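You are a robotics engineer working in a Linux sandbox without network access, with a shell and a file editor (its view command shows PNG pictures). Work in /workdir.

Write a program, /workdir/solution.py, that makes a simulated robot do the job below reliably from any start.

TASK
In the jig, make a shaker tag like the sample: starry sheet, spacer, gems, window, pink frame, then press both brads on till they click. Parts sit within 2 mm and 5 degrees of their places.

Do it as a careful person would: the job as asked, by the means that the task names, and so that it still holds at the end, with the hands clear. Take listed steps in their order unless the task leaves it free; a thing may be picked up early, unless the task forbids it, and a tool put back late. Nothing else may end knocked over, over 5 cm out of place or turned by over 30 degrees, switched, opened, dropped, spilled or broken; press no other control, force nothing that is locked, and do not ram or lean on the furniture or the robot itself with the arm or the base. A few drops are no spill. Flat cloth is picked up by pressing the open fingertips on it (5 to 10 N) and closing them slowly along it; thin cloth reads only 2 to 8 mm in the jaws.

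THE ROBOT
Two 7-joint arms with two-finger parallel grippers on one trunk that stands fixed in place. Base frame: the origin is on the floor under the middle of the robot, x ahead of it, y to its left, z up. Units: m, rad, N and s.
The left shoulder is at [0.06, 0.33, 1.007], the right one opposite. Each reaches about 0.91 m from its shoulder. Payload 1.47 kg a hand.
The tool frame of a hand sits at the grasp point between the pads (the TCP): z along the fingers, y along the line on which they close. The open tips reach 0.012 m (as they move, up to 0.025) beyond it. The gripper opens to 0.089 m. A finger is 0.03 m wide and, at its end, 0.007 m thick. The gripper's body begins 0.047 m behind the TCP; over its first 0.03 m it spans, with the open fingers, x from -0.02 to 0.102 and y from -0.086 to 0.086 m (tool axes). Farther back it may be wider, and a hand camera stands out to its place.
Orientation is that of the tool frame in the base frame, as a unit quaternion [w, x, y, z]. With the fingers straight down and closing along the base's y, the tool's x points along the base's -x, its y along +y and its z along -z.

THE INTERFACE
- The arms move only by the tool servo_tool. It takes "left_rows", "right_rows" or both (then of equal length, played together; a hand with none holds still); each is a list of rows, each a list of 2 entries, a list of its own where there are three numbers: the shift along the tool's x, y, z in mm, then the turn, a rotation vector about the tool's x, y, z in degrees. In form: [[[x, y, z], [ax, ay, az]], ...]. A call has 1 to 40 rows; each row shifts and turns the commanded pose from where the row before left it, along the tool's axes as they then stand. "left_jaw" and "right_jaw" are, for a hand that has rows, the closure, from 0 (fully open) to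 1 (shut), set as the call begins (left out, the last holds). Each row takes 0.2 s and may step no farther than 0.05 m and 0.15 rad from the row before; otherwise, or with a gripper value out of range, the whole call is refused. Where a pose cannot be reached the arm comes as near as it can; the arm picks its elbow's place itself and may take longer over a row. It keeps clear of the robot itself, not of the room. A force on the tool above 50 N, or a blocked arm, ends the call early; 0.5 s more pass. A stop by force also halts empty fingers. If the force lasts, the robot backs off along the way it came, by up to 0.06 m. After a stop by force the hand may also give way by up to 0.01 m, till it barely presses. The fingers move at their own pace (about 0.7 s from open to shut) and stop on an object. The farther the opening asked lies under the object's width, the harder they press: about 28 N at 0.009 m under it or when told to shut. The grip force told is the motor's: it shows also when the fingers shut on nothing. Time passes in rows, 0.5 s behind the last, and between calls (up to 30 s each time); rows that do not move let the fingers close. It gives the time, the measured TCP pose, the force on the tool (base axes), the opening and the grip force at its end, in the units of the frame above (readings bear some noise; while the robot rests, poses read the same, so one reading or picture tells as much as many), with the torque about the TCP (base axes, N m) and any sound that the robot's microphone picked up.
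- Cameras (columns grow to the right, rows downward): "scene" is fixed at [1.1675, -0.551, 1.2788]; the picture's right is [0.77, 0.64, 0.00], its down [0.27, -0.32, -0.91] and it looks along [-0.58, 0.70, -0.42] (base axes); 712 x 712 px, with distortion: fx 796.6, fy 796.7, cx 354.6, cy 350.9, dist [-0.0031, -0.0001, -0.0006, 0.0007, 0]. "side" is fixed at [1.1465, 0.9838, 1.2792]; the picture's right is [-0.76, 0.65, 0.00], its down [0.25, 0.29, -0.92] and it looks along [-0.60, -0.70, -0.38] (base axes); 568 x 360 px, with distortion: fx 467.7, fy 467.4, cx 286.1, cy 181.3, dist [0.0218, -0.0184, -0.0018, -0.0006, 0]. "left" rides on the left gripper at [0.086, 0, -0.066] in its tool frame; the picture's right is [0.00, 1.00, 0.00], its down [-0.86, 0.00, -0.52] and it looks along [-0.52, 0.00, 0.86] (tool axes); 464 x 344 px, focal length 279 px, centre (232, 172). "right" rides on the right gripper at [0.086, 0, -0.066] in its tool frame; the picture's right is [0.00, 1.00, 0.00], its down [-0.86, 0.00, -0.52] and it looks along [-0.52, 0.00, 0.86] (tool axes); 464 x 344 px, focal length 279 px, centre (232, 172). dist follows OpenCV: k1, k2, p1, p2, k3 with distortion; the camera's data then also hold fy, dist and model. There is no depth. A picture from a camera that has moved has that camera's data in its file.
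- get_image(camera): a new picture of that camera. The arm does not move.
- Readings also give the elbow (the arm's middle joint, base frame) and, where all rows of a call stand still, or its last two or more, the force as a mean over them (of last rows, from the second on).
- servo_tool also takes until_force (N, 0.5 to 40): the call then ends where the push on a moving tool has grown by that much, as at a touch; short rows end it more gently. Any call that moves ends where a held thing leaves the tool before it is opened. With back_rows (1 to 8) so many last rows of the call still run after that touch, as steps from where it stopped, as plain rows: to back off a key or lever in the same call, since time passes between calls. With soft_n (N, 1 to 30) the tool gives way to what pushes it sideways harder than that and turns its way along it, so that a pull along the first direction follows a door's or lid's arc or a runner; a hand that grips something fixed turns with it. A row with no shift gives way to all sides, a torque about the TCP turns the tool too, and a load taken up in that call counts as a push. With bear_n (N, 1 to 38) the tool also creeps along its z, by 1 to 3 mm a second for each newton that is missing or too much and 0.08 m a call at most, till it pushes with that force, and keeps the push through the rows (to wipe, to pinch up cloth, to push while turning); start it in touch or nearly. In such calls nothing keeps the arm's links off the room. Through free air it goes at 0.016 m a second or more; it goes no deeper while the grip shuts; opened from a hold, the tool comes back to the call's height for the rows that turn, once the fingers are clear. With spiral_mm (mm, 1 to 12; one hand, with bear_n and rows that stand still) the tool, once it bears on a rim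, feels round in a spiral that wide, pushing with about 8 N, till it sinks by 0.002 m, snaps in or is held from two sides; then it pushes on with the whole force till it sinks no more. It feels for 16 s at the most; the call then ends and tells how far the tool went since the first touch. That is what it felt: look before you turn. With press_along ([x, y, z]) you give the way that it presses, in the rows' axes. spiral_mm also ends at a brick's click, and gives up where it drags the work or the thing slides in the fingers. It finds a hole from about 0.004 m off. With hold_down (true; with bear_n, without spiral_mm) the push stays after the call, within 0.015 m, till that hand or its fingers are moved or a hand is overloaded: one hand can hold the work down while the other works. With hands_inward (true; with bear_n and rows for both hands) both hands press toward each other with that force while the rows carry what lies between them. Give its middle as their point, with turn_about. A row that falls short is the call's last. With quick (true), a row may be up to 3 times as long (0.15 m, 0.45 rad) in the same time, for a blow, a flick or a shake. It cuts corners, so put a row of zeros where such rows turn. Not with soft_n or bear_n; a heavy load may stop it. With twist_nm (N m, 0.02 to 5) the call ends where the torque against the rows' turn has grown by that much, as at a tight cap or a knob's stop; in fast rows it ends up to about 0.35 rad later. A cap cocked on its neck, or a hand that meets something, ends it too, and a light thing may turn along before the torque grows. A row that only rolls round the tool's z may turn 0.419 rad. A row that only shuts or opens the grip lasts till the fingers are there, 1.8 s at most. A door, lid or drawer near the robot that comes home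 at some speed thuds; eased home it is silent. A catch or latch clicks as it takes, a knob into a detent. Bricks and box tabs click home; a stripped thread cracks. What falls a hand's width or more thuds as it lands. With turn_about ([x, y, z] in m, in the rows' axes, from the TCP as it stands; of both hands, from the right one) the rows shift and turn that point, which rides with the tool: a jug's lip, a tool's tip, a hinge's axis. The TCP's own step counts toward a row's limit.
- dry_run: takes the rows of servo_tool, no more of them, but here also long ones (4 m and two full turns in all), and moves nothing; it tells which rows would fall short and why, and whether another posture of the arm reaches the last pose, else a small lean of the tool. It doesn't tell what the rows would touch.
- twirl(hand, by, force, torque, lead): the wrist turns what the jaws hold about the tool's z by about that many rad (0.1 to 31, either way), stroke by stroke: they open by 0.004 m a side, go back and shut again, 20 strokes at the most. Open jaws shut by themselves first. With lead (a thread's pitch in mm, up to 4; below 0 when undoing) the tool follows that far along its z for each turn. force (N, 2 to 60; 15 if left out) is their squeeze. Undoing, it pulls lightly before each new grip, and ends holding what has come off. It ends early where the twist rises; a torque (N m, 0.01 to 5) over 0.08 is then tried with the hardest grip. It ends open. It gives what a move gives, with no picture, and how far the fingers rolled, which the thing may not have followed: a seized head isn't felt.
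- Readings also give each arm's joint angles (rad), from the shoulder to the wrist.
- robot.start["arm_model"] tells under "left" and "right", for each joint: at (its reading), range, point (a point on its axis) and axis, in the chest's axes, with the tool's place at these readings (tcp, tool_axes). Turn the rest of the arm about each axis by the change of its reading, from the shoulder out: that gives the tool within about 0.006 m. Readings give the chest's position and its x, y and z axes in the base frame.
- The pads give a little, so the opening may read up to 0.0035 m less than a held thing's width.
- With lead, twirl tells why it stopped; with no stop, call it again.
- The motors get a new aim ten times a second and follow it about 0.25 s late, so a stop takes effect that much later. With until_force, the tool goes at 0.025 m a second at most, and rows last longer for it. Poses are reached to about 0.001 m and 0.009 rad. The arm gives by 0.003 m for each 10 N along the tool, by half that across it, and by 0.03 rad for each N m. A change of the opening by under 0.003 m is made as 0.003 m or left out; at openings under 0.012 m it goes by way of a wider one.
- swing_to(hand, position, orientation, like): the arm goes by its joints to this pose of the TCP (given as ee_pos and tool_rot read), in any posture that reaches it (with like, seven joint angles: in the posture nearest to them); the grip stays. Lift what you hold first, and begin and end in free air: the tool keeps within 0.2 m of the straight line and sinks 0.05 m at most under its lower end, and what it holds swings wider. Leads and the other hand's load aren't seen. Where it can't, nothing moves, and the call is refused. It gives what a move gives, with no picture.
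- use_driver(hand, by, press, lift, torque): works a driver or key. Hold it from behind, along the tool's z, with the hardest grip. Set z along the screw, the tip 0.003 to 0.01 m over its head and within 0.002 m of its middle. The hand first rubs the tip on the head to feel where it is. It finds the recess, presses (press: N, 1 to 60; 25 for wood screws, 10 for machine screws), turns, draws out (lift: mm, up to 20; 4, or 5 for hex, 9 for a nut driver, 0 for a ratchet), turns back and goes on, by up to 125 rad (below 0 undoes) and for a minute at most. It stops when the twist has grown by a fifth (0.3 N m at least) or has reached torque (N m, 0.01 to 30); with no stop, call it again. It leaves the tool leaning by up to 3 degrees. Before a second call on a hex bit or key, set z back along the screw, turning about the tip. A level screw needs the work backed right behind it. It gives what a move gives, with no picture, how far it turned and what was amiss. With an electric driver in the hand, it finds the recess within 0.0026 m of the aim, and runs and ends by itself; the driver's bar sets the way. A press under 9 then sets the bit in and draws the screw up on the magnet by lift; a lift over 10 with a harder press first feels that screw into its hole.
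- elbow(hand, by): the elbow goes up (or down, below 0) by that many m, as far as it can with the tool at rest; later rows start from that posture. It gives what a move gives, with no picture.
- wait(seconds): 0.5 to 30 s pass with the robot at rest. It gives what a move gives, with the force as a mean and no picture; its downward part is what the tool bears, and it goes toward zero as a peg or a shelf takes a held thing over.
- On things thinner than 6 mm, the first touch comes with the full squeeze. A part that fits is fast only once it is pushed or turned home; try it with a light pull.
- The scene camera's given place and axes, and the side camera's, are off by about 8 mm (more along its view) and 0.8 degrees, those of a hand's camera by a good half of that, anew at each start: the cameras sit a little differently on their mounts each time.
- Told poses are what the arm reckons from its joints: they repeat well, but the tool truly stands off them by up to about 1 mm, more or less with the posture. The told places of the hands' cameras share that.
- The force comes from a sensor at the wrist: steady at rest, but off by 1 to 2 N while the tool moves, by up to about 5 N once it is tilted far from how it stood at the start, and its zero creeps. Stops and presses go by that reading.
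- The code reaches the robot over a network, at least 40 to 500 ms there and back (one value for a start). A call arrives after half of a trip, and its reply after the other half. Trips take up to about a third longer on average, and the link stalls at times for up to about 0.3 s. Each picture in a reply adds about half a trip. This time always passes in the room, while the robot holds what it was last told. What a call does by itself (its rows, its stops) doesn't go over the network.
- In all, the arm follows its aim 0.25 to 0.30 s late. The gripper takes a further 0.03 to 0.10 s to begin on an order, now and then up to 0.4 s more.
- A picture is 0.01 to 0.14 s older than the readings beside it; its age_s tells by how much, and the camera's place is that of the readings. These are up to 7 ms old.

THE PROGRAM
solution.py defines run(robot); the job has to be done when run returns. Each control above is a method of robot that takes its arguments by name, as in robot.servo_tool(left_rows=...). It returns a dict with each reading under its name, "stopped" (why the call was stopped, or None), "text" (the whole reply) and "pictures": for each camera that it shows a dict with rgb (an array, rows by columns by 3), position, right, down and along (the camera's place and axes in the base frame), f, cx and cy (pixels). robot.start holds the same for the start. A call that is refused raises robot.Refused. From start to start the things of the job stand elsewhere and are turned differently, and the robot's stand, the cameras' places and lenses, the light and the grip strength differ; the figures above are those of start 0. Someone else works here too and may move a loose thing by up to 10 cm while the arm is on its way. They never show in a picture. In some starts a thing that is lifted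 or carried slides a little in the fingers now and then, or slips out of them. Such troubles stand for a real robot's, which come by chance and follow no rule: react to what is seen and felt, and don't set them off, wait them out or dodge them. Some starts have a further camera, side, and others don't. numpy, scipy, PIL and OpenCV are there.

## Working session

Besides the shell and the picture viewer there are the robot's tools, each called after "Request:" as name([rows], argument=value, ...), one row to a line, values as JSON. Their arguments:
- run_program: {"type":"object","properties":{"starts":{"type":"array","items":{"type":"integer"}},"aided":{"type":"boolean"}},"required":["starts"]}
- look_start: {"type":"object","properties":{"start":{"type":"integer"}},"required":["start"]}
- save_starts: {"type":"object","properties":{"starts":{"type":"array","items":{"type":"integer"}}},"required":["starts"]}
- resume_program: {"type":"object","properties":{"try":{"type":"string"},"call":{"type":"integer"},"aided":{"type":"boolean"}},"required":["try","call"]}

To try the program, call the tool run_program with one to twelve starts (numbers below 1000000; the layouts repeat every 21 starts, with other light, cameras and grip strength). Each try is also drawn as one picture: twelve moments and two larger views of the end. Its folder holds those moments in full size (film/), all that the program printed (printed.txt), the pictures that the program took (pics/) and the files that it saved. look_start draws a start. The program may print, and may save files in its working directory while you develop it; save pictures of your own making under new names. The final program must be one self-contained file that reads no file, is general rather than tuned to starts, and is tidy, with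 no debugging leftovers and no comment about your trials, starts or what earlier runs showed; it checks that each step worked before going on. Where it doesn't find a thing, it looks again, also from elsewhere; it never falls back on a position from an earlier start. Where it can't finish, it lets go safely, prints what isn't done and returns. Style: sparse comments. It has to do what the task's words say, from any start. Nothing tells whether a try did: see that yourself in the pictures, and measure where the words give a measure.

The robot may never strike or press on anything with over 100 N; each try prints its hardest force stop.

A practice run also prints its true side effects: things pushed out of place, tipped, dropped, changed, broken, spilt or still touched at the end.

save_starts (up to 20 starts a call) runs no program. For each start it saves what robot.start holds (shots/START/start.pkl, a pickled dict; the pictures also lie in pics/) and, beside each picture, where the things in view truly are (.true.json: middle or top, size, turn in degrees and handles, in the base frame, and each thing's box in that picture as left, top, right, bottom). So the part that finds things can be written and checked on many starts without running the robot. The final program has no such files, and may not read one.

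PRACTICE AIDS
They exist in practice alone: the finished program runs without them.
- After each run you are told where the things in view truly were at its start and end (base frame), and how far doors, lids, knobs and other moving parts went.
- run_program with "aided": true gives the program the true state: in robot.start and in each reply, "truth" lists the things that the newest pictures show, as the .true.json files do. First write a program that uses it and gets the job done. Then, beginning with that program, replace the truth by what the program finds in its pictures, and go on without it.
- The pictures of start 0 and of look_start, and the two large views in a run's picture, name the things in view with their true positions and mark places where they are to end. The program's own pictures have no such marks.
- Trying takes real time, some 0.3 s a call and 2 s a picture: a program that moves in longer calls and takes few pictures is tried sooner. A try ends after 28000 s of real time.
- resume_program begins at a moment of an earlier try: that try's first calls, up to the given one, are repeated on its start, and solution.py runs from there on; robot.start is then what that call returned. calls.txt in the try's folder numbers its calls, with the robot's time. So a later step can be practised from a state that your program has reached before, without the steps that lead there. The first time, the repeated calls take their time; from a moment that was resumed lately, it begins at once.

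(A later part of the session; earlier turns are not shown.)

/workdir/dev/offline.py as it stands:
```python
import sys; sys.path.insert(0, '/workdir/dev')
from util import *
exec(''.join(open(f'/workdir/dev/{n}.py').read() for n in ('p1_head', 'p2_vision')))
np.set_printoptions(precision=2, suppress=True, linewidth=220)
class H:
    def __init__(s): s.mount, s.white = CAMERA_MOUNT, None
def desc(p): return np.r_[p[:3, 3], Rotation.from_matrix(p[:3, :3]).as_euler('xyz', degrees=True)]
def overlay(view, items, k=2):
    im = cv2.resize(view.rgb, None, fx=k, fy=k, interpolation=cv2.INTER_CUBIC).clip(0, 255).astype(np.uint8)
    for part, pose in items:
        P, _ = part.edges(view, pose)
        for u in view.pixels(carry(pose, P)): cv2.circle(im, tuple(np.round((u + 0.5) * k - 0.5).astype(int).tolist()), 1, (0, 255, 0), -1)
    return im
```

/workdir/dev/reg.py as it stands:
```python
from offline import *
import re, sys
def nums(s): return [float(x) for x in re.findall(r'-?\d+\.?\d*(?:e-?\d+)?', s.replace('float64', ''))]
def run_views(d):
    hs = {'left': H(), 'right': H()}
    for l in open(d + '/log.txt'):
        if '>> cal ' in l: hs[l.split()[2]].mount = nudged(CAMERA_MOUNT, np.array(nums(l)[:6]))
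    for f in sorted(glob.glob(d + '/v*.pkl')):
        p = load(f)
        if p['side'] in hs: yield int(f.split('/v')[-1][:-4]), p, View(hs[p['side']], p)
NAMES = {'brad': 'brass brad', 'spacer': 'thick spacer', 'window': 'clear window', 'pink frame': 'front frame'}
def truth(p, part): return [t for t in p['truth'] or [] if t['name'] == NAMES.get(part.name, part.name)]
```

Request:
run_program(starts=[50,51,52,53,54,55,56,57,58,59,60,61])

```text
start 50: the program ran to its end; ended at 624 s after 401 calls; force stops 0; side effects: none; picture: runs/029_start50/film.png
truly, at the start (base frame, m): starry sheet middle [0.703, -0.3, 0.773], turned -110.0 degrees; thick spacer middle [0.723, 0.249, 0.778], turned -97.0 degrees; clear window middle [0.733, -0.215, 0.773], turned -110.0 degrees; front frame middle [0.712, 0.159, 0.773], turned -97.0 degrees; red gem middle [0.649, 0.093, 0.768], turned -97.0 degrees; gold gem middle [0.758, 0.08, 0.768], turned -97.0 degrees; green gem middle [0.704, 0.087, 0.768], turned -97.0 degrees; brass brad middle [0.65, -0.359, 0.769], turned -110.0 degrees; brass brad middle [0.706, -0.379, 0.769], turned -110.0 degrees; gem tray middle [0.714, 0.174, 0.765], turned -97.0 degrees; tag back middle [0.751, -0.03, 0.78], turned -90.0 degrees; tag jig middle [0.745, -0.03, 0.764], turned -90.0 degrees
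truly, at the end (base frame, m): starry sheet middle [0.739, -0.03, 0.771], turned -90.0 degrees; thick spacer middle [0.739, -0.03, 0.778], turned -90.0 degrees; clear window middle [0.739, -0.03, 0.785], turned -90.0 degrees; front frame middle [0.74, -0.03, 0.787], turned -90.0 degrees; red gem middle [0.773, -0.03, 0.777], turned -114.0 degrees; gold gem middle [0.739, -0.03, 0.777], turned -100.0 degrees; green gem middle [0.705, -0.03, 0.777], turned -100.0 degrees; brass brad middle [0.678, -0.03, 0.795], turned -81.0 degrees; brass brad middle [0.8, -0.03, 0.795], turned -84.0 degrees; brad tray middle [0.708, -0.286, 0.765], turned -109.0 degrees; gem tray middle [0.714, 0.174, 0.765], turned -97.0 degrees
truly, parts that move: cover of the winter card turns from 0 (shut) to 170 (open) degrees: -0 at the start, -0 to -0 on the way, -0 at the end; press cover plate turns from 0 (shut) to 108 (open) degrees: 0 at the start, 0 to 0 on the way, 0 at the end; press bed slides from 0 (shut) to 250 (open) mm: 0 at the start, 0 to 0 on the way, 0 at the end; floating hinge of the press cover slides from 0 (shut) to 1 (open) mm: -0.3 at the start, -0.3 to -0.3 on the way, -0.3 at the end
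Done: the tag is assembled and both brads clicked.

start 51: the program ran to its end; ended at 603 s after 368 calls; force stops 0; side effects: none; picture: runs/029_start51/film.png
truly, at the start (base frame, m): starry sheet middle [0.657, -0.132, 0.773], turned -106.0 degrees; thick spacer middle [0.621, 0.444, 0.778], turned -79.0 degrees; clear window middle [0.682, -0.045, 0.773], turned -106.0 degrees; front frame middle [0.638, 0.356, 0.773], turned -79.0 degrees; red gem middle [0.598, 0.274, 0.768], turned -79.0 degrees; gold gem middle [0.706, 0.294, 0.768], turned -79.0 degrees; green gem middle [0.652, 0.284, 0.768], turned -79.0 degrees; brass brad middle [0.608, -0.194, 0.769], turned -106.0 degrees; brass brad middle [0.666, -0.21, 0.769], turned -106.0 degrees; brad tray middle [0.661, -0.117, 0.765], turned -106.0 degrees; tag back middle [0.701, 0.12, 0.78], turned -90.0 degrees; tag jig middle [0.695, 0.12, 0.764], turned -90.0 degrees
truly, at the end (base frame, m): starry sheet middle [0.689, 0.121, 0.771], turned -90.0 degrees; thick spacer middle [0.689, 0.121, 0.778], turned -90.0 degrees; clear window middle [0.689, 0.121, 0.785], turned -90.0 degrees; front frame middle [0.689, 0.121, 0.787], turned -90.0 degrees; red gem middle [0.723, 0.121, 0.777], turned -91.0 degrees; gold gem middle [0.689, 0.121, 0.777], turned -98.0 degrees; green gem middle [0.655, 0.121, 0.777], turned -96.0 degrees; brass brad middle [0.75, 0.12, 0.795], turned -79.0 degrees; brass brad middle [0.628, 0.12, 0.795], turned -75.0 degrees; gem tray middle [0.635, 0.37, 0.765], turned -79.0 degrees; paper sheet middle [0.881, 0.655, 0.761], its own corners [[0.86, 0.782, 0.759], [0.757, 0.688, 0.759], [0.902, 0.528, 0.762], [1.005, 0.622, 0.762]], 100%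 lying open; paper sheet middle [0.884, 0.66, 0.761], its own corners [[0.86, 0.786, 0.759], [0.759, 0.69, 0.759], [0.907, 0.533, 0.762], [1.009, 0.629, 0.762]], 100% lying open
truly, parts that move: press cover plate turns from 0 (shut) to 108 (open) degrees: 0 at the start, 0 to 0 on the way, 0 at the end; press bed slides from 0 (shut) to 250 (open) mm: 0 at the start, 0 to 0 on the way, 0 at the end; cover of the winter card turns from 0 (shut) to 170 (open) degrees: -0 at the start, -0 to -0 on the way, -0 at the end
Done: the tag is assembled and both brads clicked.

start 52: the program ran to its end; ended at 954 s after 674 calls; force stops 0; side effects: none; picture: runs/029_start52/film.png
truly, at the start (base frame, m): starry sheet middle [0.707, -0.196, 0.773], turned -91.0 degrees; thick spacer middle [0.687, 0.398, 0.778], turned -106.0 degrees; clear window middle [0.708, -0.106, 0.773], turned -91.0 degrees; front frame middle [0.662, 0.311, 0.773], turned -106.0 degrees; red gem middle [0.589, 0.256, 0.768], turned -106.0 degrees; gold gem middle [0.695, 0.226, 0.768], turned -106.0 degrees; green gem middle [0.642, 0.241, 0.768], turned -106.0 degrees; brass brad middle [0.676, -0.269, 0.769], turned -91.0 degrees; brass brad middle [0.736, -0.269, 0.769], turned -91.0 degrees; brad tray middle [0.707, -0.181, 0.765], turned -91.0 degrees; tag back middle [0.701, 0.07, 0.78], turned -90.0 degrees; gem tray middle [0.667, 0.326, 0.765], turned -106.0 degrees; tag jig middle [0.695, 0.07, 0.764], turned -90.0 degrees
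truly, at the end (base frame, m): starry sheet middle [0.689, 0.07, 0.771], turned -90.0 degrees; thick spacer middle [0.689, 0.07, 0.778], turned -90.0 degrees; clear window middle [0.689, 0.07, 0.785], turned -90.0 degrees; front frame middle [0.69, 0.07, 0.787], turned -90.0 degrees; red gem middle [0.722, 0.069, 0.777], turned -120.0 degrees; gold gem middle [0.689, 0.07, 0.777], turned -119.0 degrees; green gem middle [0.655, 0.07, 0.777], turned -119.0 degrees; brass brad middle [0.75, 0.07, 0.795], turned -69.0 degrees; brass brad middle [0.669, 0.007, 0.766], turned 93.0 degrees; gem tray middle [0.667, 0.325, 0.765], turned -106.0 degrees; paper sheet middle [0.881, 0.605, 0.761], its own corners [[0.86, 0.732, 0.759], [0.757, 0.638, 0.759], [0.902, 0.478, 0.762], [1.005, 0.572, 0.762]], 100% lying open; paper sheet middle [0.884, 0.61, 0.761], its own corners [[0.86, 0.736, 0.759], [0.759, 0.64, 0.759], [0.907, 0.483, 0.762], [1.009, 0.579, 0.762]], 100% lying open; brad tray middle [0.707, -0.181, 0.765], turned -91.0 degrees
truly, parts that move: cover of the winter card turns from 0 (shut) to 170 (open) degrees: -0 at the start, -0 to -0 on the way, -0 at the end; press bed slides from 0 (shut) to 250 (open) mm: 0 at the start, 0 to 0 on the way, 0 at the end; press crank turns from 0 (shut) to 1800 (open) degrees: 0 at the start, 0 to 0 on the way, 0 at the end
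Stopped: the brad could not be put in its place.
Not done: brad.

start 53: the program ran to its end; ended at 520 s after 389 calls; force stops 0; side effects: none; picture: runs/029_start53/film.png
truly, at the start (base frame, m): starry sheet middle [0.667, -0.198, 0.773], turned -121.0 degrees; thick spacer middle [0.632, 0.372, 0.778], turned -77.0 degrees; clear window middle [0.714, -0.122, 0.773], turned -121.0 degrees; front frame middle [0.653, 0.284, 0.773], turned -77.0 degrees; red gem middle [0.616, 0.201, 0.768], turned -77.0 degrees; gold gem middle [0.723, 0.226, 0.768], turned -77.0 degrees; green gem middle [0.669, 0.213, 0.768], turned -77.0 degrees; brass brad middle [0.603, -0.245, 0.769], turned -121.0 degrees; brass brad middle [0.654, -0.276, 0.769], turned -121.0 degrees; brad tray middle [0.674, -0.186, 0.765], turned -121.0 degrees
truly, at the end (base frame, m): starry sheet middle [0.69, 0.071, 0.771], turned -90.0 degrees; thick spacer middle [0.69, 0.071, 0.778], turned -90.0 degrees; clear window middle [0.69, 0.071, 0.785], turned -90.0 degrees; front frame middle [0.69, 0.071, 0.787], turned -90.0 degrees; red gem middle [0.724, 0.072, 0.777], turned -83.0 degrees; gold gem middle [0.689, 0.07, 0.777], turned -84.0 degrees; green gem middle [0.655, 0.071, 0.777], turned -85.0 degrees; brass brad middle [0.75, 0.07, 0.795], turned -96.0 degrees; brass brad middle [0.628, 0.07, 0.795], turned -91.0 degrees; gem tray middle [0.65, 0.299, 0.765], turned -77.0 degrees; paper sheet middle [0.881, 0.605, 0.761], its own corners [[0.86, 0.732, 0.759], [0.757, 0.638, 0.759], [0.902, 0.478, 0.762], [1.005, 0.572, 0.762]], 100% lying open; brad tray middle [0.675, -0.186, 0.765], turned -121.0 degrees; paper sheet middle [0.884, 0.61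, 0.761], its own corners [[0.86, 0.736, 0.759], [0.759, 0.64, 0.759], [0.907, 0.483, 0.762], [1.009, 0.579, 0.762]], 100% lying open
truly, parts that move: cover of the winter card turns from 0 (shut) to 170 (open) degrees: -0 at the start, -0 to -0 on the way, -0 at the end; press cover plate turns from 0 (shut) to 108 (open) degrees: 0 at the start, 0 to 0 on the way, 0 at the end; press bed slides from 0 (shut) to 250 (open) mm: 0 at the start, 0 to 0 on the way, 0 at the end
Done: the tag is assembled and both brads clicked.

start 54: the program ran to its end; ended at 530 s after 389 calls; force stops 0; side effects: none; picture: runs/029_start54/film.png
truly, at the start (base frame, m): starry sheet middle [0.695, -0.182, 0.773], turned -75.0 degrees; thick spacer middle [0.709, 0.384, 0.778], turned -105.0 degrees; clear window middle [0.671, -0.095, 0.773], turned -75.0 degrees; front frame middle [0.686, 0.297, 0.773], turned -105.0 degrees; red gem middle [0.614, 0.24, 0.768], turned -105.0 degrees; gold gem middle [0.721, 0.212, 0.768], turned -105.0 degrees; green gem middle [0.668, 0.226, 0.768], turned -105.0 degrees; brass brad middle [0.684, -0.26, 0.769], turned -75.0 degrees; brass brad middle [0.742, -0.245, 0.769], turned -75.0 degrees
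truly, at the end (base frame, m): starry sheet middle [0.739, 0.07, 0.771], turned -90.0 degrees; thick spacer middle [0.739, 0.07, 0.778], turned -90.0 degrees; clear window middle [0.739, 0.07, 0.785], turned -90.0 degrees; front frame middle [0.739, 0.07, 0.787], turned -90.0 degrees; red gem middle [0.774, 0.07, 0.777], turned -119.0 degrees; gold gem middle [0.739, 0.07, 0.777], turned -118.0 degrees; green gem middle [0.705, 0.07, 0.777], turned -118.0 degrees; brass brad middle [0.8, 0.07, 0.795], turned -52.0 degrees; brass brad middle [0.678, 0.07, 0.795], turned -51.0 degrees; gem tray middle [0.691, 0.311, 0.765], turned -105.0 degrees
truly, parts that move: cover of the winter card turns from 0 (shut) to 170 (open) degrees: -0 at the start, -0 to -0 on the way, -0 at the end; press cover plate turns from 0 (shut) to 108 (open) degrees: 0 at the start, 0 to 0 on the way, 0 at the end; press bed slides from 0 (shut) to 250 (open) mm: 0 at the start, 0 to 0 on the way, 0 at the end
Done: the tag is assembled and both brads clicked.

start 55: the program ran to its end; ended at 537 s after 403 calls; force stops 0; side effects: none; picture: runs/029_start55/film.png
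truly, at the start (base frame, m): starry sheet middle [0.678, -0.257, 0.773], turned -96.0 degrees; thick spacer middle [0.665, 0.313, 0.778], turned -73.0 degrees; clear window middle [0.688, -0.168, 0.773], turned -96.0 degrees; front frame middle [0.692, 0.227, 0.773], turned -73.0 degrees; red gem middle [0.661, 0.141, 0.768], turned -73.0 degrees; gold gem middle [0.766, 0.173, 0.768], turned -73.0 degrees; green gem middle [0.713, 0.157, 0.768], turned -73.0 degrees; brass brad middle [0.64, -0.327, 0.769], turned -96.0 degrees; brass brad middle [0.7, -0.333, 0.769], turned -96.0 degrees; brad tray middle [0.68, -0.242, 0.765], turned -96.0 degrees; tag back middle [0.701, 0.02, 0.78], turned -90.0 degrees
truly, at the end (base frame, m): starry sheet middle [0.689, 0.021, 0.771], turned -90.0 degrees; thick spacer middle [0.689, 0.021, 0.778], turned -90.0 degrees; clear window middle [0.689, 0.021, 0.785], turned -90.0 degrees; front frame middle [0.689, 0.021, 0.787], turned -90.0 degrees; red gem middle [0.723, 0.021, 0.777], turned -76.0 degrees; gold gem middle [0.688, 0.021, 0.777], turned -83.0 degrees; green gem middle [0.655, 0.021, 0.777], turned -82.0 degrees; brass brad middle [0.75, 0.02, 0.795], turned -70.0 degrees; brass brad middle [0.628, 0.02, 0.795], turned -151.0 degrees; gem tray middle [0.687, 0.241, 0.765], turned -73.0 degrees; brad tray middle [0.68, -0.242, 0.765], turned -96.0 degrees; paper sheet middle [0.881, 0.555, 0.761], its own corners [[0.86, 0.682, 0.759], [0.757, 0.588, 0.759], [0.902, 0.428, 0.762], [1.005, 0.522, 0.762]], 100% lying open; paper sheet middle [0.884, 0.56, 0.761], its own corners [[0.86, 0.686, 0.759], [0.759, 0.59, 0.759], [0.907, 0.433, 0.762], [1.009, 0.529, 0.762]], 100% lying open
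truly, parts that move: cover of the winter card turns from 0 (shut) to 170 (open) degrees: -0 at the start, -0 to -0 on the way, -0 at the end; press cover plate turns from 0 (shut) to 108 (open) degrees: 0 at the start, 0 to 0 on the way, 0 at the end; press bed slides from 0 (shut) to 250 (open) mm: 0 at the start, 0 to 0 on the way, 0 at the end
Done: the tag is assembled and both brads clicked.

start 56: the program ran to its end; ended at 577 s after 441 calls; force stops 0; side effects: none; picture: runs/029_start56/film.png
truly, at the start (base frame, m): starry sheet middle [0.632, -0.278, 0.773], turned -62.0 degrees; thick spacer middle [0.577, 0.268, 0.778], turned -56.0 degrees; clear window middle [0.589, -0.199, 0.773], turned -62.0 degrees; front frame middle [0.628, 0.194, 0.773], turned -56.0 degrees; red gem middle [0.623, 0.103, 0.768], turned -56.0 degrees; gold gem middle [0.714, 0.165, 0.768], turned -56.0 degrees; green gem middle [0.669, 0.134, 0.768], turned -56.0 degrees; brass brad middle [0.641, -0.356, 0.769], turned -62.0 degrees; brass brad middle [0.693, -0.328, 0.769], turned -62.0 degrees; gem tray middle [0.619, 0.206, 0.765], turned -56.0 degrees; tag back middle [0.651, -0.03, 0.78], turned -90.0 degrees; tag jig middle [0.645, -0.03, 0.764], turned -90.0 degrees; brad tray middle [0.625, -0.265, 0.765], turned -62.0 degrees
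truly, at the end (base frame, m): starry sheet middle [0.639, -0.03, 0.771], turned -90.0 degrees; thick spacer middle [0.639, -0.03, 0.778], turned -90.0 degrees; clear window middle [0.639, -0.03, 0.785], turned -90.0 degrees; front frame middle [0.639, -0.03, 0.787], turned -90.0 degrees; red gem middle [0.674, -0.03, 0.777], turned -53.0 degrees; gold gem middle [0.639, -0.03, 0.777], turned -65.0 degrees; green gem middle [0.604, -0.031, 0.777], turned -59.0 degrees; brass brad middle [0.7, -0.03, 0.795], turned -35.0 degrees; brass brad middle [0.578, -0.03, 0.795], turned -34.0 degrees; brad tray middle [0.625, -0.265, 0.765], turned -62.0 degrees; paper sheet middle [0.831, 0.505, 0.761], its own corners [[0.81, 0.632, 0.759], [0.707, 0.538, 0.759], [0.852, 0.378, 0.762], [0.955, 0.472, 0.762]], 100% lying open; paper sheet middle [0.834, 0.51, 0.761], its own corners [[0.81, 0.636, 0.759], [0.709, 0.54, 0.759], [0.857, 0.383, 0.762], [0.959, 0.479, 0.762]], 100% lying open; gem tray middle [0.62, 0.206, 0.765], turned -56.0 degrees
truly, parts that move: cover of the winter card turns from 0 (shut) to 170 (open) degrees: -0 at the start, -0 to -0 on the way, -0 at the end; press crank turns from 0 (shut) to 1800 (open) degrees: 0 at the start, 0 to 0 on the way, 0 at the end; press cover plate turns from 0 (shut) to 108 (open) degrees: 0 at the start, 0 to 0 on the way, 0 at the end; press bed slides from 0 (shut) to 250 (open) mm: 0 at the start, 0 to 0 on the way, 0 at the end
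Done: the tag is assembled and both brads clicked.

start 57: the program ran to its end; ended at 625 s after 410 calls; force stops 0; side effects: none; picture: runs/029_start57/film.png
truly, at the start (base frame, m): starry sheet middle [0.676, -0.116, 0.773], turned -97.0 degrees; thick spacer middle [0.661, 0.427, 0.778], turned -89.0 degrees; clear window middle [0.688, -0.026, 0.773], turned -97.0 degrees; front frame middle [0.663, 0.337, 0.773], turned -89.0 degrees; red gem middle [0.609, 0.262, 0.768], turned -89.0 degrees; gold gem middle [0.719, 0.265, 0.768], turned -89.0 degrees; green gem middle [0.664, 0.264, 0.768], turned -89.0 degrees; brass brad middle [0.637, -0.184, 0.769], turned -97.0 degrees; brass brad middle [0.697, -0.192, 0.769], turned -97.0 degrees; brad tray middle [0.678, -0.101, 0.765], turned -97.0 degrees; gem tray middle [0.662, 0.352, 0.765], turned -89.0 degrees; tag back middle [0.701, 0.12, 0.78], turned -90.0 degrees; tag jig middle [0.695, 0.12, 0.764], turned -90.0 degrees
truly, at the end (base frame, m): starry sheet middle [0.69, 0.121, 0.771], turned -90.0 degrees; thick spacer middle [0.69, 0.121, 0.778], turned -90.0 degrees; clear window middle [0.689, 0.121, 0.785], turned -90.0 degrees; front frame middle [0.689, 0.121, 0.787], turned -90.0 degrees; red gem middle [0.724, 0.12, 0.777], turned -99.0 degrees; gold gem middle [0.69, 0.121, 0.777], turned -75.0 degrees; green gem middle [0.655, 0.12, 0.777], turned -100.0 degrees; brass brad middle [0.75, 0.12, 0.795], turned -75.0 degrees; brass brad middle [0.628, 0.12, 0.795], turned -71.0 degrees; gem tray middle [0.663, 0.351, 0.765], turned -89.0 degrees; paper sheet middle [0.881, 0.655, 0.761], its own corners [[0.86, 0.782, 0.759], [0.757, 0.688, 0.759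], [0.902, 0.528, 0.762], [1.005, 0.622, 0.762]], 100% lying open; paper sheet middle [0.884, 0.66, 0.761], its own corners [[0.86, 0.786, 0.759], [0.759, 0.69, 0.759], [0.907, 0.533, 0.762], [1.009, 0.629, 0.762]], 100% lying open
truly, parts that move: press cover plate turns from 0 (shut) to 108 (open) degrees: 0 at the start, 0 to 0 on the way, 0 at the end; press bed slides from 0 (shut) to 250 (open) mm: 0 at the start, 0 to 0 on the way, 0 at the end; cover of the winter card turns from 0 (shut) to 170 (open) degrees: -0 at the start, -0 to -0 on the way, -0 at the end
Done: the tag is assembled and both brads clicked.

start 58: the program ran to its end; ended at 562 s after 405 calls; force stops 1, the hardest at 50 N; side effects: none; picture: runs/029_start58/film.png
truly, at the start (base frame, m): starry sheet middle [0.651, -0.091, 0.773], turned -103.0 degrees; thick spacer middle [0.722, 0.474, 0.778], turned -101.0 degrees; clear window middle [0.672, -0.004, 0.773], turned -103.0 degrees; front frame middle [0.705, 0.386, 0.773], turned -101.0 degrees; red gem middle [0.637, 0.324, 0.768], turned -101.0 degrees; gold gem middle [0.746, 0.304, 0.768], turned -101.0 degrees; green gem middle [0.691, 0.314, 0.768], turned -101.0 degrees; brass brad middle [0.606, -0.155, 0.769], turned -103.0 degrees; brass brad middle [0.664, -0.169, 0.769], turned -103.0 degrees; tag back middle [0.701, 0.17, 0.78], turned -90.0 degrees; brad tray middle [0.655, -0.077, 0.765], turned -103.0 degrees; tag jig middle [0.695, 0.17, 0.764], turned -90.0 degrees
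truly, at the end (base frame, m): starry sheet middle [0.69, 0.169, 0.771], turned -90.0 degrees; thick spacer middle [0.689, 0.169, 0.778], turned -90.0 degrees; clear window middle [0.69, 0.169, 0.785], turned -90.0 degrees; front frame middle [0.69, 0.169, 0.787], turned -90.0 degrees; red gem middle [0.724, 0.169, 0.777], turned -113.0 degrees; gold gem middle [0.689, 0.168, 0.777], turned -113.0 degrees; green gem middle [0.655, 0.169, 0.777], turned -114.0 degrees; brass brad middle [0.75, 0.169, 0.795], turned -75.0 degrees; brass brad middle [0.628, 0.169, 0.795], turned -77.0 degrees; gem tray middle [0.708, 0.4, 0.765], turned -101.0 degrees; tag back middle [0.7, 0.169, 0.78], turned -90.0 degrees; tag jig middle [0.695, 0.169, 0.764], turned -90.0 degrees
truly, parts that move: press cover plate turns from 0 (shut) to 108 (open) degrees: 0 at the start, 0 to 0 on the way, 0 at the end; press bed slides from 0 (shut) to 250 (open) mm: 0 at the start, 0 to 0 on the way, 0 at the end; floating hinge of the press cover slides from 0 (shut) to 1 (open) mm: -0.3 at the start, -0.3 to -0.3 on the way, -0.3 at the end; cover of the winter card turns from 0 (shut) to 170 (open) degrees: -0 at the start, -0 to -0 on the way, -0 at the end
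Done: the tag is assembled and both brads clicked.

start 59: the program ran to its end; ended at 591 s after 432 calls; force stops 0; side effects: none; picture: runs/029_start59/film.png
truly, at the start (base frame, m): starry sheet middle [0.671, -0.258, 0.773], turned -98.0 degrees; thick spacer middle [0.717, 0.274, 0.778], turned -107.0 degrees; clear window middle [0.685, -0.169, 0.773], turned -98.0 degrees; front frame middle [0.69, 0.188, 0.773], turned -107.0 degrees; red gem middle [0.616, 0.135, 0.768], turned -107.0 degrees; gold gem middle [0.721, 0.102, 0.768], turned -107.0 degrees; green gem middle [0.668, 0.119, 0.768], turned -107.0 degrees; brass brad middle [0.631, -0.326, 0.769], turned -98.0 degrees; brass brad middle [0.691, -0.335, 0.769], turned -98.0 degrees; brad tray middle [0.674, -0.243, 0.765], turned -98.0 degrees
truly, at the end (base frame, m): starry sheet middle [0.739, -0.03, 0.771], turned -90.0 degrees; thick spacer middle [0.739, -0.03, 0.778], turned -90.0 degrees; clear window middle [0.739, -0.03, 0.785], turned -90.0 degrees; front frame middle [0.74, -0.03, 0.787], turned -90.0 degrees; red gem middle [0.774, -0.03, 0.777], turned -131.0 degrees; gold gem middle [0.74, -0.03, 0.777], turned -106.0 degrees; green gem middle [0.705, -0.03, 0.777], turned -101.0 degrees; brass brad middle [0.678, -0.031, 0.795], turned -79.0 degrees; brass brad middle [0.8, -0.031, 0.795], turned -78.0 degrees; brad tray middle [0.674, -0.243, 0.765], turned -98.0 degrees; gem tray middle [0.695, 0.203, 0.765], turned -107.0 degrees
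truly, parts that move: cover of the winter card turns from 0 (shut) to 170 (open) degrees: -0 at the start, -0 to -0 on the way, -0 at the end; press cover plate turns from 0 (shut) to 108 (open) degrees: 0 at the start, 0 to 0 on the way, 0 at the end; press bed slides from 0 (shut) to 250 (open) mm: 0 at the start, 0 to 0 on the way, 0 at the end
Done: the tag is assembled and both brads clicked.

start 60: the program ran to its end; ended at 539 s after 406 calls; force stops 0; side effects: none; picture: runs/029_start60/film.png
truly, at the start (base frame, m): starry sheet middle [0.655, -0.128, 0.773], turned -68.0 degrees; thick spacer middle [0.72, 0.434, 0.778], turned -107.0 degrees; clear window middle [0.622, -0.044, 0.773], turned -68.0 degrees; front frame middle [0.694, 0.348, 0.773], turned -107.0 degrees; red gem middle [0.62, 0.295, 0.768], turned -107.0 degrees; gold gem middle [0.725, 0.262, 0.768], turned -107.0 degrees; green gem middle [0.673, 0.279, 0.768], turned -107.0 degrees; brass brad middle [0.654, -0.207, 0.769], turned -68.0 degrees; brass brad middle [0.71, -0.185, 0.769], turned -68.0 degrees; tag back middle [0.701, 0.12, 0.78], turned -90.0 degrees; tag jig middle [0.695, 0.12, 0.764], turned -90.0 degrees; brad tray middle [0.65, -0.114, 0.765], turned -68.0 degrees
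truly, at the end (base frame, m): starry sheet middle [0.689, 0.121, 0.771], turned -90.0 degrees; thick spacer middle [0.689, 0.121, 0.778], turned -90.0 degrees; clear window middle [0.689, 0.121, 0.785], turned -90.0 degrees; front frame middle [0.689, 0.12, 0.787], turned -90.0 degrees; red gem middle [0.724, 0.123, 0.777], turned -117.0 degrees; gold gem middle [0.69, 0.121, 0.777], turned -118.0 degrees; green gem middle [0.654, 0.12, 0.777], turned -120.0 degrees; brass brad middle [0.75, 0.12, 0.795], turned -43.0 degrees; brass brad middle [0.628, 0.12, 0.795], turned -43.0 degrees; gem tray middle [0.699, 0.363, 0.765], turned -107.0 degrees; paper sheet middle [0.881, 0.655, 0.761], its own corners [[0.86, 0.782, 0.759], [0.757, 0.688, 0.759], [0.902, 0.528, 0.762], [1.005, 0.622, 0.762]], 100% lying open; paper sheet middle [0.884, 0.66, 0.761], its own corners [[0.86, 0.786, 0.759], [0.759, 0.69, 0.759], [0.907, 0.533, 0.762], [1.009, 0.629, 0.762]], 100% lying open
truly, parts that move: press cover plate turns from 0 (shut) to 108 (open) degrees: 0 at the start, 0 to 0 on the way, 0 at the end; press bed slides from 0 (shut) to 250 (open) mm: 0 at the start, 0 to 0 on the way, 0 at the end; cover of the winter card turns from 0 (shut) to 170 (open) degrees: -0 at the start, -0 to -0 on the way, -0 at the end
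Done: the tag is assembled and both brads clicked.

start 61: the program ran to its end; ended at 503 s after 396 calls; force stops 0; side effects: none; picture: runs/029_start61/film.png
truly, at the start (base frame, m): starry sheet middle [0.595, -0.253, 0.773], turned -85.0 degrees; thick spacer middle [0.645, 0.317, 0.778], turned -106.0 degrees; clear window middle [0.586, -0.164, 0.773], turned -85.0 degrees; front frame middle [0.62, 0.231, 0.773], turned -106.0 degrees; red gem middle [0.547, 0.176, 0.768], turned -106.0 degrees; gold gem middle [0.652, 0.145, 0.768], turned -106.0 degrees; green gem middle [0.599, 0.161, 0.768], turned -106.0 degrees; brass brad middle [0.571, -0.329, 0.769], turned -85.0 degrees; brass brad middle [0.631, -0.323, 0.769], turned -85.0 degrees; brad tray middle [0.593, -0.238, 0.765], turned -85.0 degrees; tag back middle [0.651, 0.02, 0.78], turned -90.0 degrees; gem tray middle [0.624, 0.245, 0.765], turned -106.0 degrees; tag jig middle [0.645, 0.02, 0.764], turned -90.0 degrees
truly, at the end (base frame, m): starry sheet middle [0.639, 0.02, 0.771], turned -90.0 degrees; thick spacer middle [0.639, 0.02, 0.778], turned -90.0 degrees; clear window middle [0.639, 0.019, 0.785], turned -90.0 degrees; front frame middle [0.639, 0.02, 0.787], turned -90.0 degrees; red gem middle [0.673, 0.021, 0.777], turned -108.0 degrees; gold gem middle [0.639, 0.02, 0.777], turned -108.0 degrees; green gem middle [0.605, 0.02, 0.777], turned -108.0 degrees; brass brad middle [0.578, 0.02, 0.795], turned -51.0 degrees; brass brad middle [0.7, 0.02, 0.795], turned -57.0 degrees; gem tray middle [0.624, 0.245, 0.765], turned -106.0 degrees; brad tray middle [0.593, -0.238, 0.765], turned -85.0 degrees; paper sheet middle [0.831, 0.555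, 0.761], its own corners [[0.81, 0.682, 0.759], [0.707, 0.588, 0.759], [0.852, 0.428, 0.762], [0.955, 0.522, 0.762]], 100% lying open; paper sheet middle [0.834, 0.56, 0.761], its own corners [[0.81, 0.686, 0.759], [0.709, 0.59, 0.759], [0.857, 0.433, 0.762], [0.959, 0.529, 0.762]], 100% lying open
truly, parts that move: cover of the winter card turns from 0 (shut) to 170 (open) degrees: -0 at the start, -0 to -0 on the way, -0 at the end; press cover plate turns from 0 (shut) to 108 (open) degrees: 0 at the start, 0 to 0 on the way, 0 at the end; press bed slides from 0 (shut) to 250 (open) mm: 0 at the start, 0 to 0 on the way, 0 at the end
Done: the tag is assembled and both brads clicked.
```

```bash
cd /workdir && cp solution.py dev/final_029.py && ls runs/029_start52 runs/029_start52/film && ls runs/029_start52/pics | wc -l && head -5 runs/029_start52/calls.txt | cut -c1-300 && cat dev/t13.py && cat dev/hook.py
```

```text
runs/029_start52:
calls.txt
film
film.png
pics
printed.txt
solution.py

runs/029_start52/film:
00_0s.png
01_35s.png
02_72s.png
03_113s.png
04_163s.png
05_230s.png
06_317s.png
07_436s.png
08_605s.png
09_709s.png
10_831s.png
11_954s.png
280
1 3.8 s swing_to
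2 7.3 s swing_to
3 8.8 s swing_to
4 9.7 s servo_tool
5 10.8 s wait
from reg import *
# usage: run:n run:n ... crops around the brad / gem found at that picture
ims=[];lab=[]
for a in sys.argv[1:]:
    r,n=a.split(':'); n=int(n); d=glob.glob('/workdir/runs/'+r)[0]
    p=load(d+'/v%03d.pkl'%n); ims.append(p['rgb']); lab.append(a[-6:])
sheet(ims,3,labels=lab)


import pickle as _pk, time as _tm
class _Spy:
    def __init__(s, robot):
        s._r, s.start, s.Refused = robot, robot.start, robot.Refused
        s.f = open('log.txt', 'w'); s.n = 0; s.pics = []
    def __getattr__(s, name):
        def call(**kw):
            s.n += 1
            try:
                r = getattr(s._r, name)(**kw)
            except s.Refused as e:
                print(s.n, name, 'REFUSED', e, file=s.f, flush=True); raise
            if name == 'get_image':
                p = dict(r['pictures'][kw['camera']]); p.update(side=kw['camera'], truth=r.get('truth'), opening=s.last[kw['camera'] + '_opening'] if kw['camera'] in ('left', 'right') else 0)
                _pk.dump(p, open(f'v{s.n:03d}.pkl', 'wb'))
                print(s.n, 'IMG', kw['camera'], *[l for l in r['text'].split('\n') if l.startswith('heard')], file=s.f, flush=True)
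                return r
            s.last = r
            if name in ('dry_run',): return r
            side = kw.get('hand') or ('left' if 'left_rows' in kw else 'right' if 'right_rows' in kw else None)
            extra = [l[:170].replace('the force on the tool changed by as much as was asked; the commanded pose now lies on the row', 'FORCE|').split('|')[0] for l in r['text'].split('\n') if not l.startswith(('left_', 'right_', 'chest', 'time_s', 'head')) and 'joints allow' not in l]
            if side or extra:
                side = side or 'left'
                o = {k: v for k, v in kw.items() if not k.endswith('_rows') and k not in ('hand', 'position', 'orientation', 'like')}
                o = {k.replace(side + '_', ''): (round(v, 2) if isinstance(v, float) else v) for k, v in o.items()}
                print(s.n, name[:5], side[0], 't%.0f' % r['time_s'], ' '.join('%.1f' % (1000 * v) for v in r[side + '_ee_pos']), 'F', r[side + '_contact_force'], 'o%.1f' % (1000 * r[side + '_opening']), 'g%.0f' % r[side + '_grip_force'], 'q', ' '.join('%.1f' % v for v in r[side + '_joint angles']), o or '', *extra, file=s.f, flush=True)
            return r
        return call
_run = run
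def run(robot):
    global print
    spy = _Spy(robot)
    import builtins
    def print(*a, **k):
        if 'file' in k: return builtins.print(*a, **k)
        builtins.print('   >>', *a, file=spy.f, flush=True)
        if a and str(a[0]).startswith(('Done', 'Not done', 'Stopped')): builtins.print(*a)
    np.set_printoptions(precision=2, suppress=True, linewidth=200)
    _run(spy)
```

View /workdir/runs/029_start52/film.png

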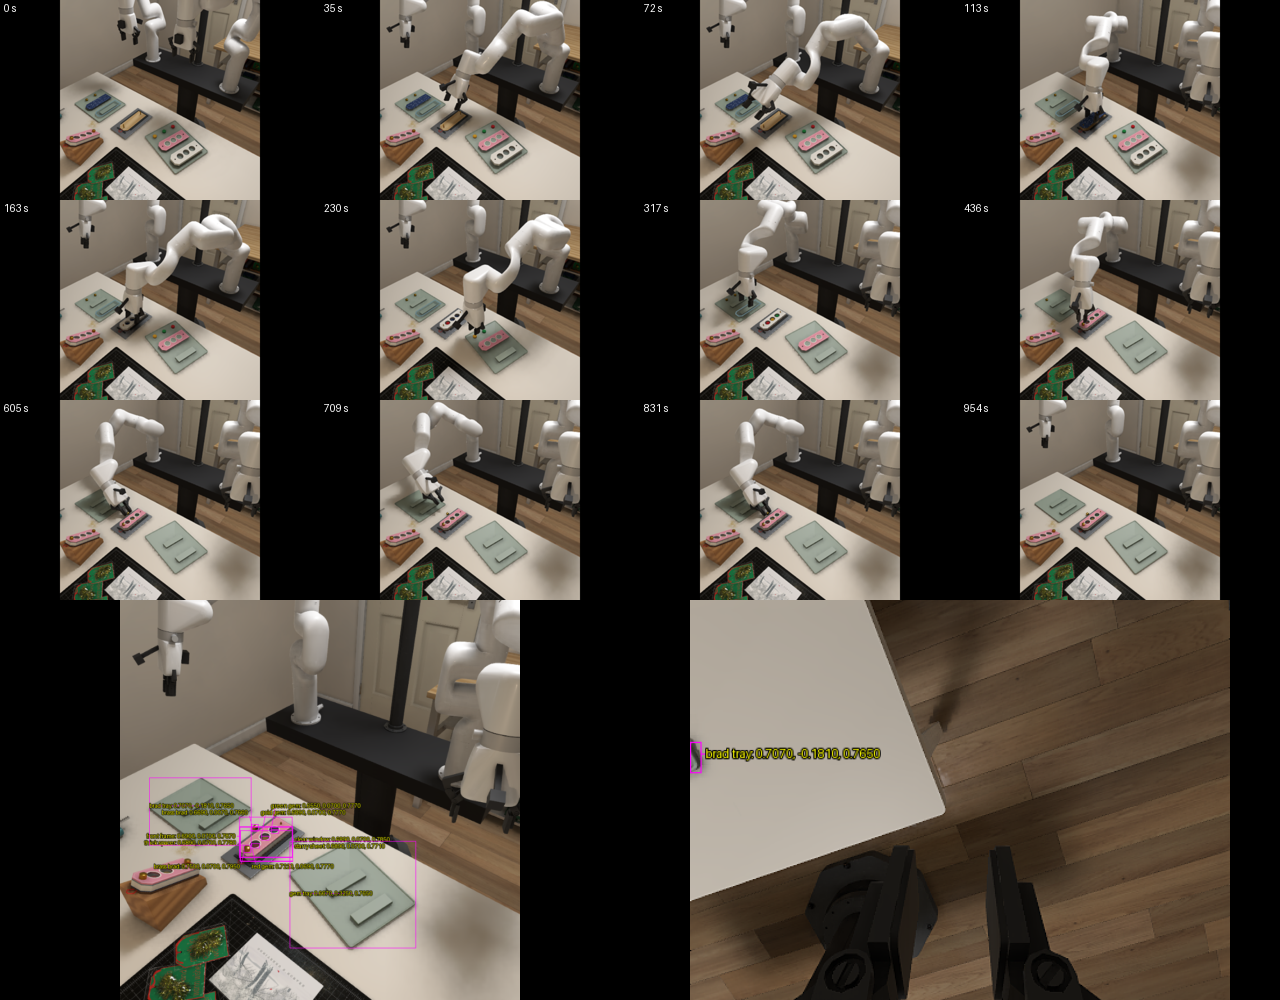

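```bash
cd /workdir && ls runs/029_start52/pics | grep png | tr '\n' ' ' ; sed -n 340,470p runs/029_start52/calls.txt | awk '{printf "%s:%s:%s ", $1,$2,substr($4,1,3)}'; cat dev/reg.py | head -40
```

```text
000_left.png 000_right.png 000_scene.png 000_side.png 007_right.png 015_left.png 018_left.png 022_left.png 026_left.png 029_left.png 033_left.png 040_right.png 044_right.png 047_right.png 051_right.png 054_right.png 062_left.png 070_right.png 079_right.png 083_right.png 087_right.png 090_right.png 094_right.png 097_right.png 100_right.png 109_right.png 116_left.png 126_left.png 129_left.png 133_left.png 136_left.png 145_left.png 149_left.png 152_left.png 160_left.png 163_left.png 166_left.png 170_left.png 174_left.png 181_left.png 192_left.png 195_left.png 198_left.png 206_left.png 210_left.png 213_left.png 216_left.png 220_left.png 227_left.png 230_left.png 233_left.png 241_left.png 244_left.png 248_left.png 251_left.png 255_left.png 260_left.png 267_left.png 274_right.png 282_right.png 285_right.png 289_right.png 292_right.png 295_right.png 301_right.png 308_left.png 317_left.png 320_left.png 323_left.png 326_left.png 333_left.png 339_right.png 342_right.png 350_right.png 353_right.png 356_right.png 359_right.png 362_right.png 369_right.png 376_left.png 388_right.png 391_right.png 398_right.png 402_right.png 408_right.png 414_left.png 417_left.png 424_right.png 427_right.png 437_right.png 440_right.png 447_left.png 453_right.png 456_right.png 465_right.png 471_left.png 477_right.png 480_right.png 491_right.png 494_right.png 500_left.png 506_right.png 510_right.png 520_right.png 523_right.png 529_left.png 536_right.png 539_right.png 547_right.png 553_left.png 560_right.png 563_right.png 569_left.png 575_right.png 578_right.png 584_left.png 591_right.png 594_right.png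 597_right.png 600_right.png 610_right.png 616_left.png 623_right.png 626_right.png 632_left.png 638_right.png 641_right.png 652_right.png 658_left.png 664_right.png 667_right.png 678_right.png 681_right.png 691_right.png 697_left.png 703_right.png 706_right.png 713_left.png 719_right.png 722_right.png 340:462.1:ser 341:464.4:swi 342:466.9:swi 343:468.9:ser 344:470.1:wai 345:470.2:get 346:471.6:ser 347:472.7:wai 348:472.8:get 349:473.8:ser 350:475.5:ser 351:480.7:ser 352:481.6:ser 353:482.8:ser 354:483.9:wai 355:484.1:get 356:485.8:ser 357:487.0:wai 358:487.1:get 359:489.6:ser 360:490.9:ser 361:491.8:ser 362:492.9:ser 363:494.0:wai 364:494.1:get 365:496.3:ser 366:498.3:swi 367:500.2:swi 368:501.6:ser 369:502.8:wai 370:502.9:get 371:504.2:ser 372:505.3:wai 373:505.5:get 374:507.5:ser 375:510.6:swi 376:513.9:swi 377:515.2:ser 378:516.3:wai 379:516.4:get 380:517.8:ser 381:518.9:wai 382:519.0:get 383:520.1:ser 384:522.2:ser 385:526.6:ser 386:527.5:ser 387:529.5:ser 388:530.7:ser 389:532.5:ser 390:533.7:ser 391:534.9:wai 392:535.0:get 393:536.5:ser 394:537.6:wai 395:537.8:get 396:539.7:ser 397:543.0:swi 398:545.1:swi 399:547.3:ser 400:548.4:wai 401:548.5:get 402:549.5:ser 403:551.6:swi 404:554.3:swi 405:556.4:ser 406:557.5:wai 407:557.6:get 408:558.9:ser 409:560.1:wai 410:560.2:get 411:561.2:ser 412:563.7:ser 413:568.1:ser 414:569.2:ser 415:571.0:ser 416:572.2:ser 417:573.3:wai 418:573.4:get 419:576.4:ser 420:578.9:swi 421:581.8:swi 422:583.4:ser 423:584.5:wai 424:584.7:get 425:585.6:ser 426:588.5:swi 427:591.8:swi 428:593.1:ser 429:594.2:wai 430:594.3:get 431:595.7:ser 432:596.8:wai 433:596.9:get 434:598.0:ser 435:600.2:ser 436:604.7:ser 437:605.5:ser 438:607.0:ser 439:608.3:ser 440:610.0:ser 441:611.9:ser 442:613.0:wai 443:613.1:get 444:614.3:ser 445:615.4:wai 446:615.5:get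 447:617.5:ser 448:620.1:swi 449:623.0:swi 450:624.6:ser 451:625.9:wai 452:626.0:get 453:627.0:ser 454:629.9:swi 455:633.2:swi 456:634.7:ser 457:635.8:wai 458:635.9:get 459:637.3:ser 460:638.4:wai 461:638.5:get 462:639.6:ser 463:641.7:ser 464:646.4:ser 465:647.2:ser 466:648.5:ser 467:649.8:ser 468:651.5:ser 469:652.8:ser 470:653.9:wai from offline import *
import re, sys
def nums(s): return [float(x) for x in re.findall(r'-?\d+\.?\d*(?:e-?\d+)?', s.replace('float64', ''))]
def run_views(d):
    hs = {'left': H(), 'right': H()}
    for l in open(d + '/log.txt'):
        if '>> cal ' in l: hs[l.split()[2]].mount = nudged(CAMERA_MOUNT, np.array(nums(l)[:6]))
    for f in sorted(glob.glob(d + '/v*.pkl')):
        p = load(f)
        if p['side'] in hs: yield int(f.split('/v')[-1][:-4]), p, View(hs[p['side']], p)
NAMES = {'brad': 'brass brad', 'spacer': 'thick spacer', 'window': 'clear window', 'pink frame': 'front frame'}
def truth(p, part): return [t for t in p['truth'] or [] if t['name'] == NAMES.get(part.name, part.name)]
```

```bash
cd /workdir && cat > dev/pg.py <<'EOF'
import sys, glob, cv2, numpy as np
d = glob.glob('/workdir/runs/' + sys.argv[1])[0]
ims = []
for n in sys.argv[2:]:
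    f = glob.glob(f'{d}/pics/{int(n):03d}_*.png')[0]
    im = cv2.imread(f); cv2.putText(im, f.split('/')[-1], (5, 18), 0, 0.6, (0, 255, 255), 2); ims.append(im)
while len(ims) % 3: ims.append(0 * ims[0])
cv2.imwrite('/workdir/view/a.png', np.vstack([np.hstack(ims[i:i + 3]) for i in range(0, len(ims), 3)]))
EOF
python3 dev/pg.py 029_start52 388 391 398 402 408 414 417 424 427 437 440 456; awk '$4=="get_image"{printf "%s@%s ", $1,$2}' runs/029_start52/calls.txt | cut -c600-1300; echo; ls runs/029_start52/pics/*.png | grep -v 000_ | wc -l; grep -c get_image runs/029_start52/calls.txt
```

```text
284@380.1 287@382.5 293@392.7 299@400.9 302@404.4 309@415.7 312@418.7 315@422.6 318@425.3 321@427.6 327@436.6 334@448.4 345@470.2 348@472.8 355@484.1 358@487.1 364@494.1 370@502.9 373@505.5 379@516.4 382@519.0 392@535.0 395@537.8 401@548.5 407@557.6 410@560.2 418@573.4 424@584.7 430@594.3 433@596.9 443@613.1 446@615.5 452@626.0 458@635.9 461@638.5 471@654.0 474@656.6 480@666.2 486@674.6 489@677.9 497@691.3 503@701.0 509@710.0 512@712.6 518@722.1 524@731.1 527@733.7 533@742.6 539@751.0 542@753.5 545@756.6 548@759.3 558@776.8 564@787.2 570@796.3 573@798.9 579@809.0 585@818.1 588@821.4 598@838.9 604@849.3 610@858.2 613@860.7 623@875.7 626@878.2 636@893.6 642@903.4 648@912.3 651@914.7 657@925.2 6

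136
136
```

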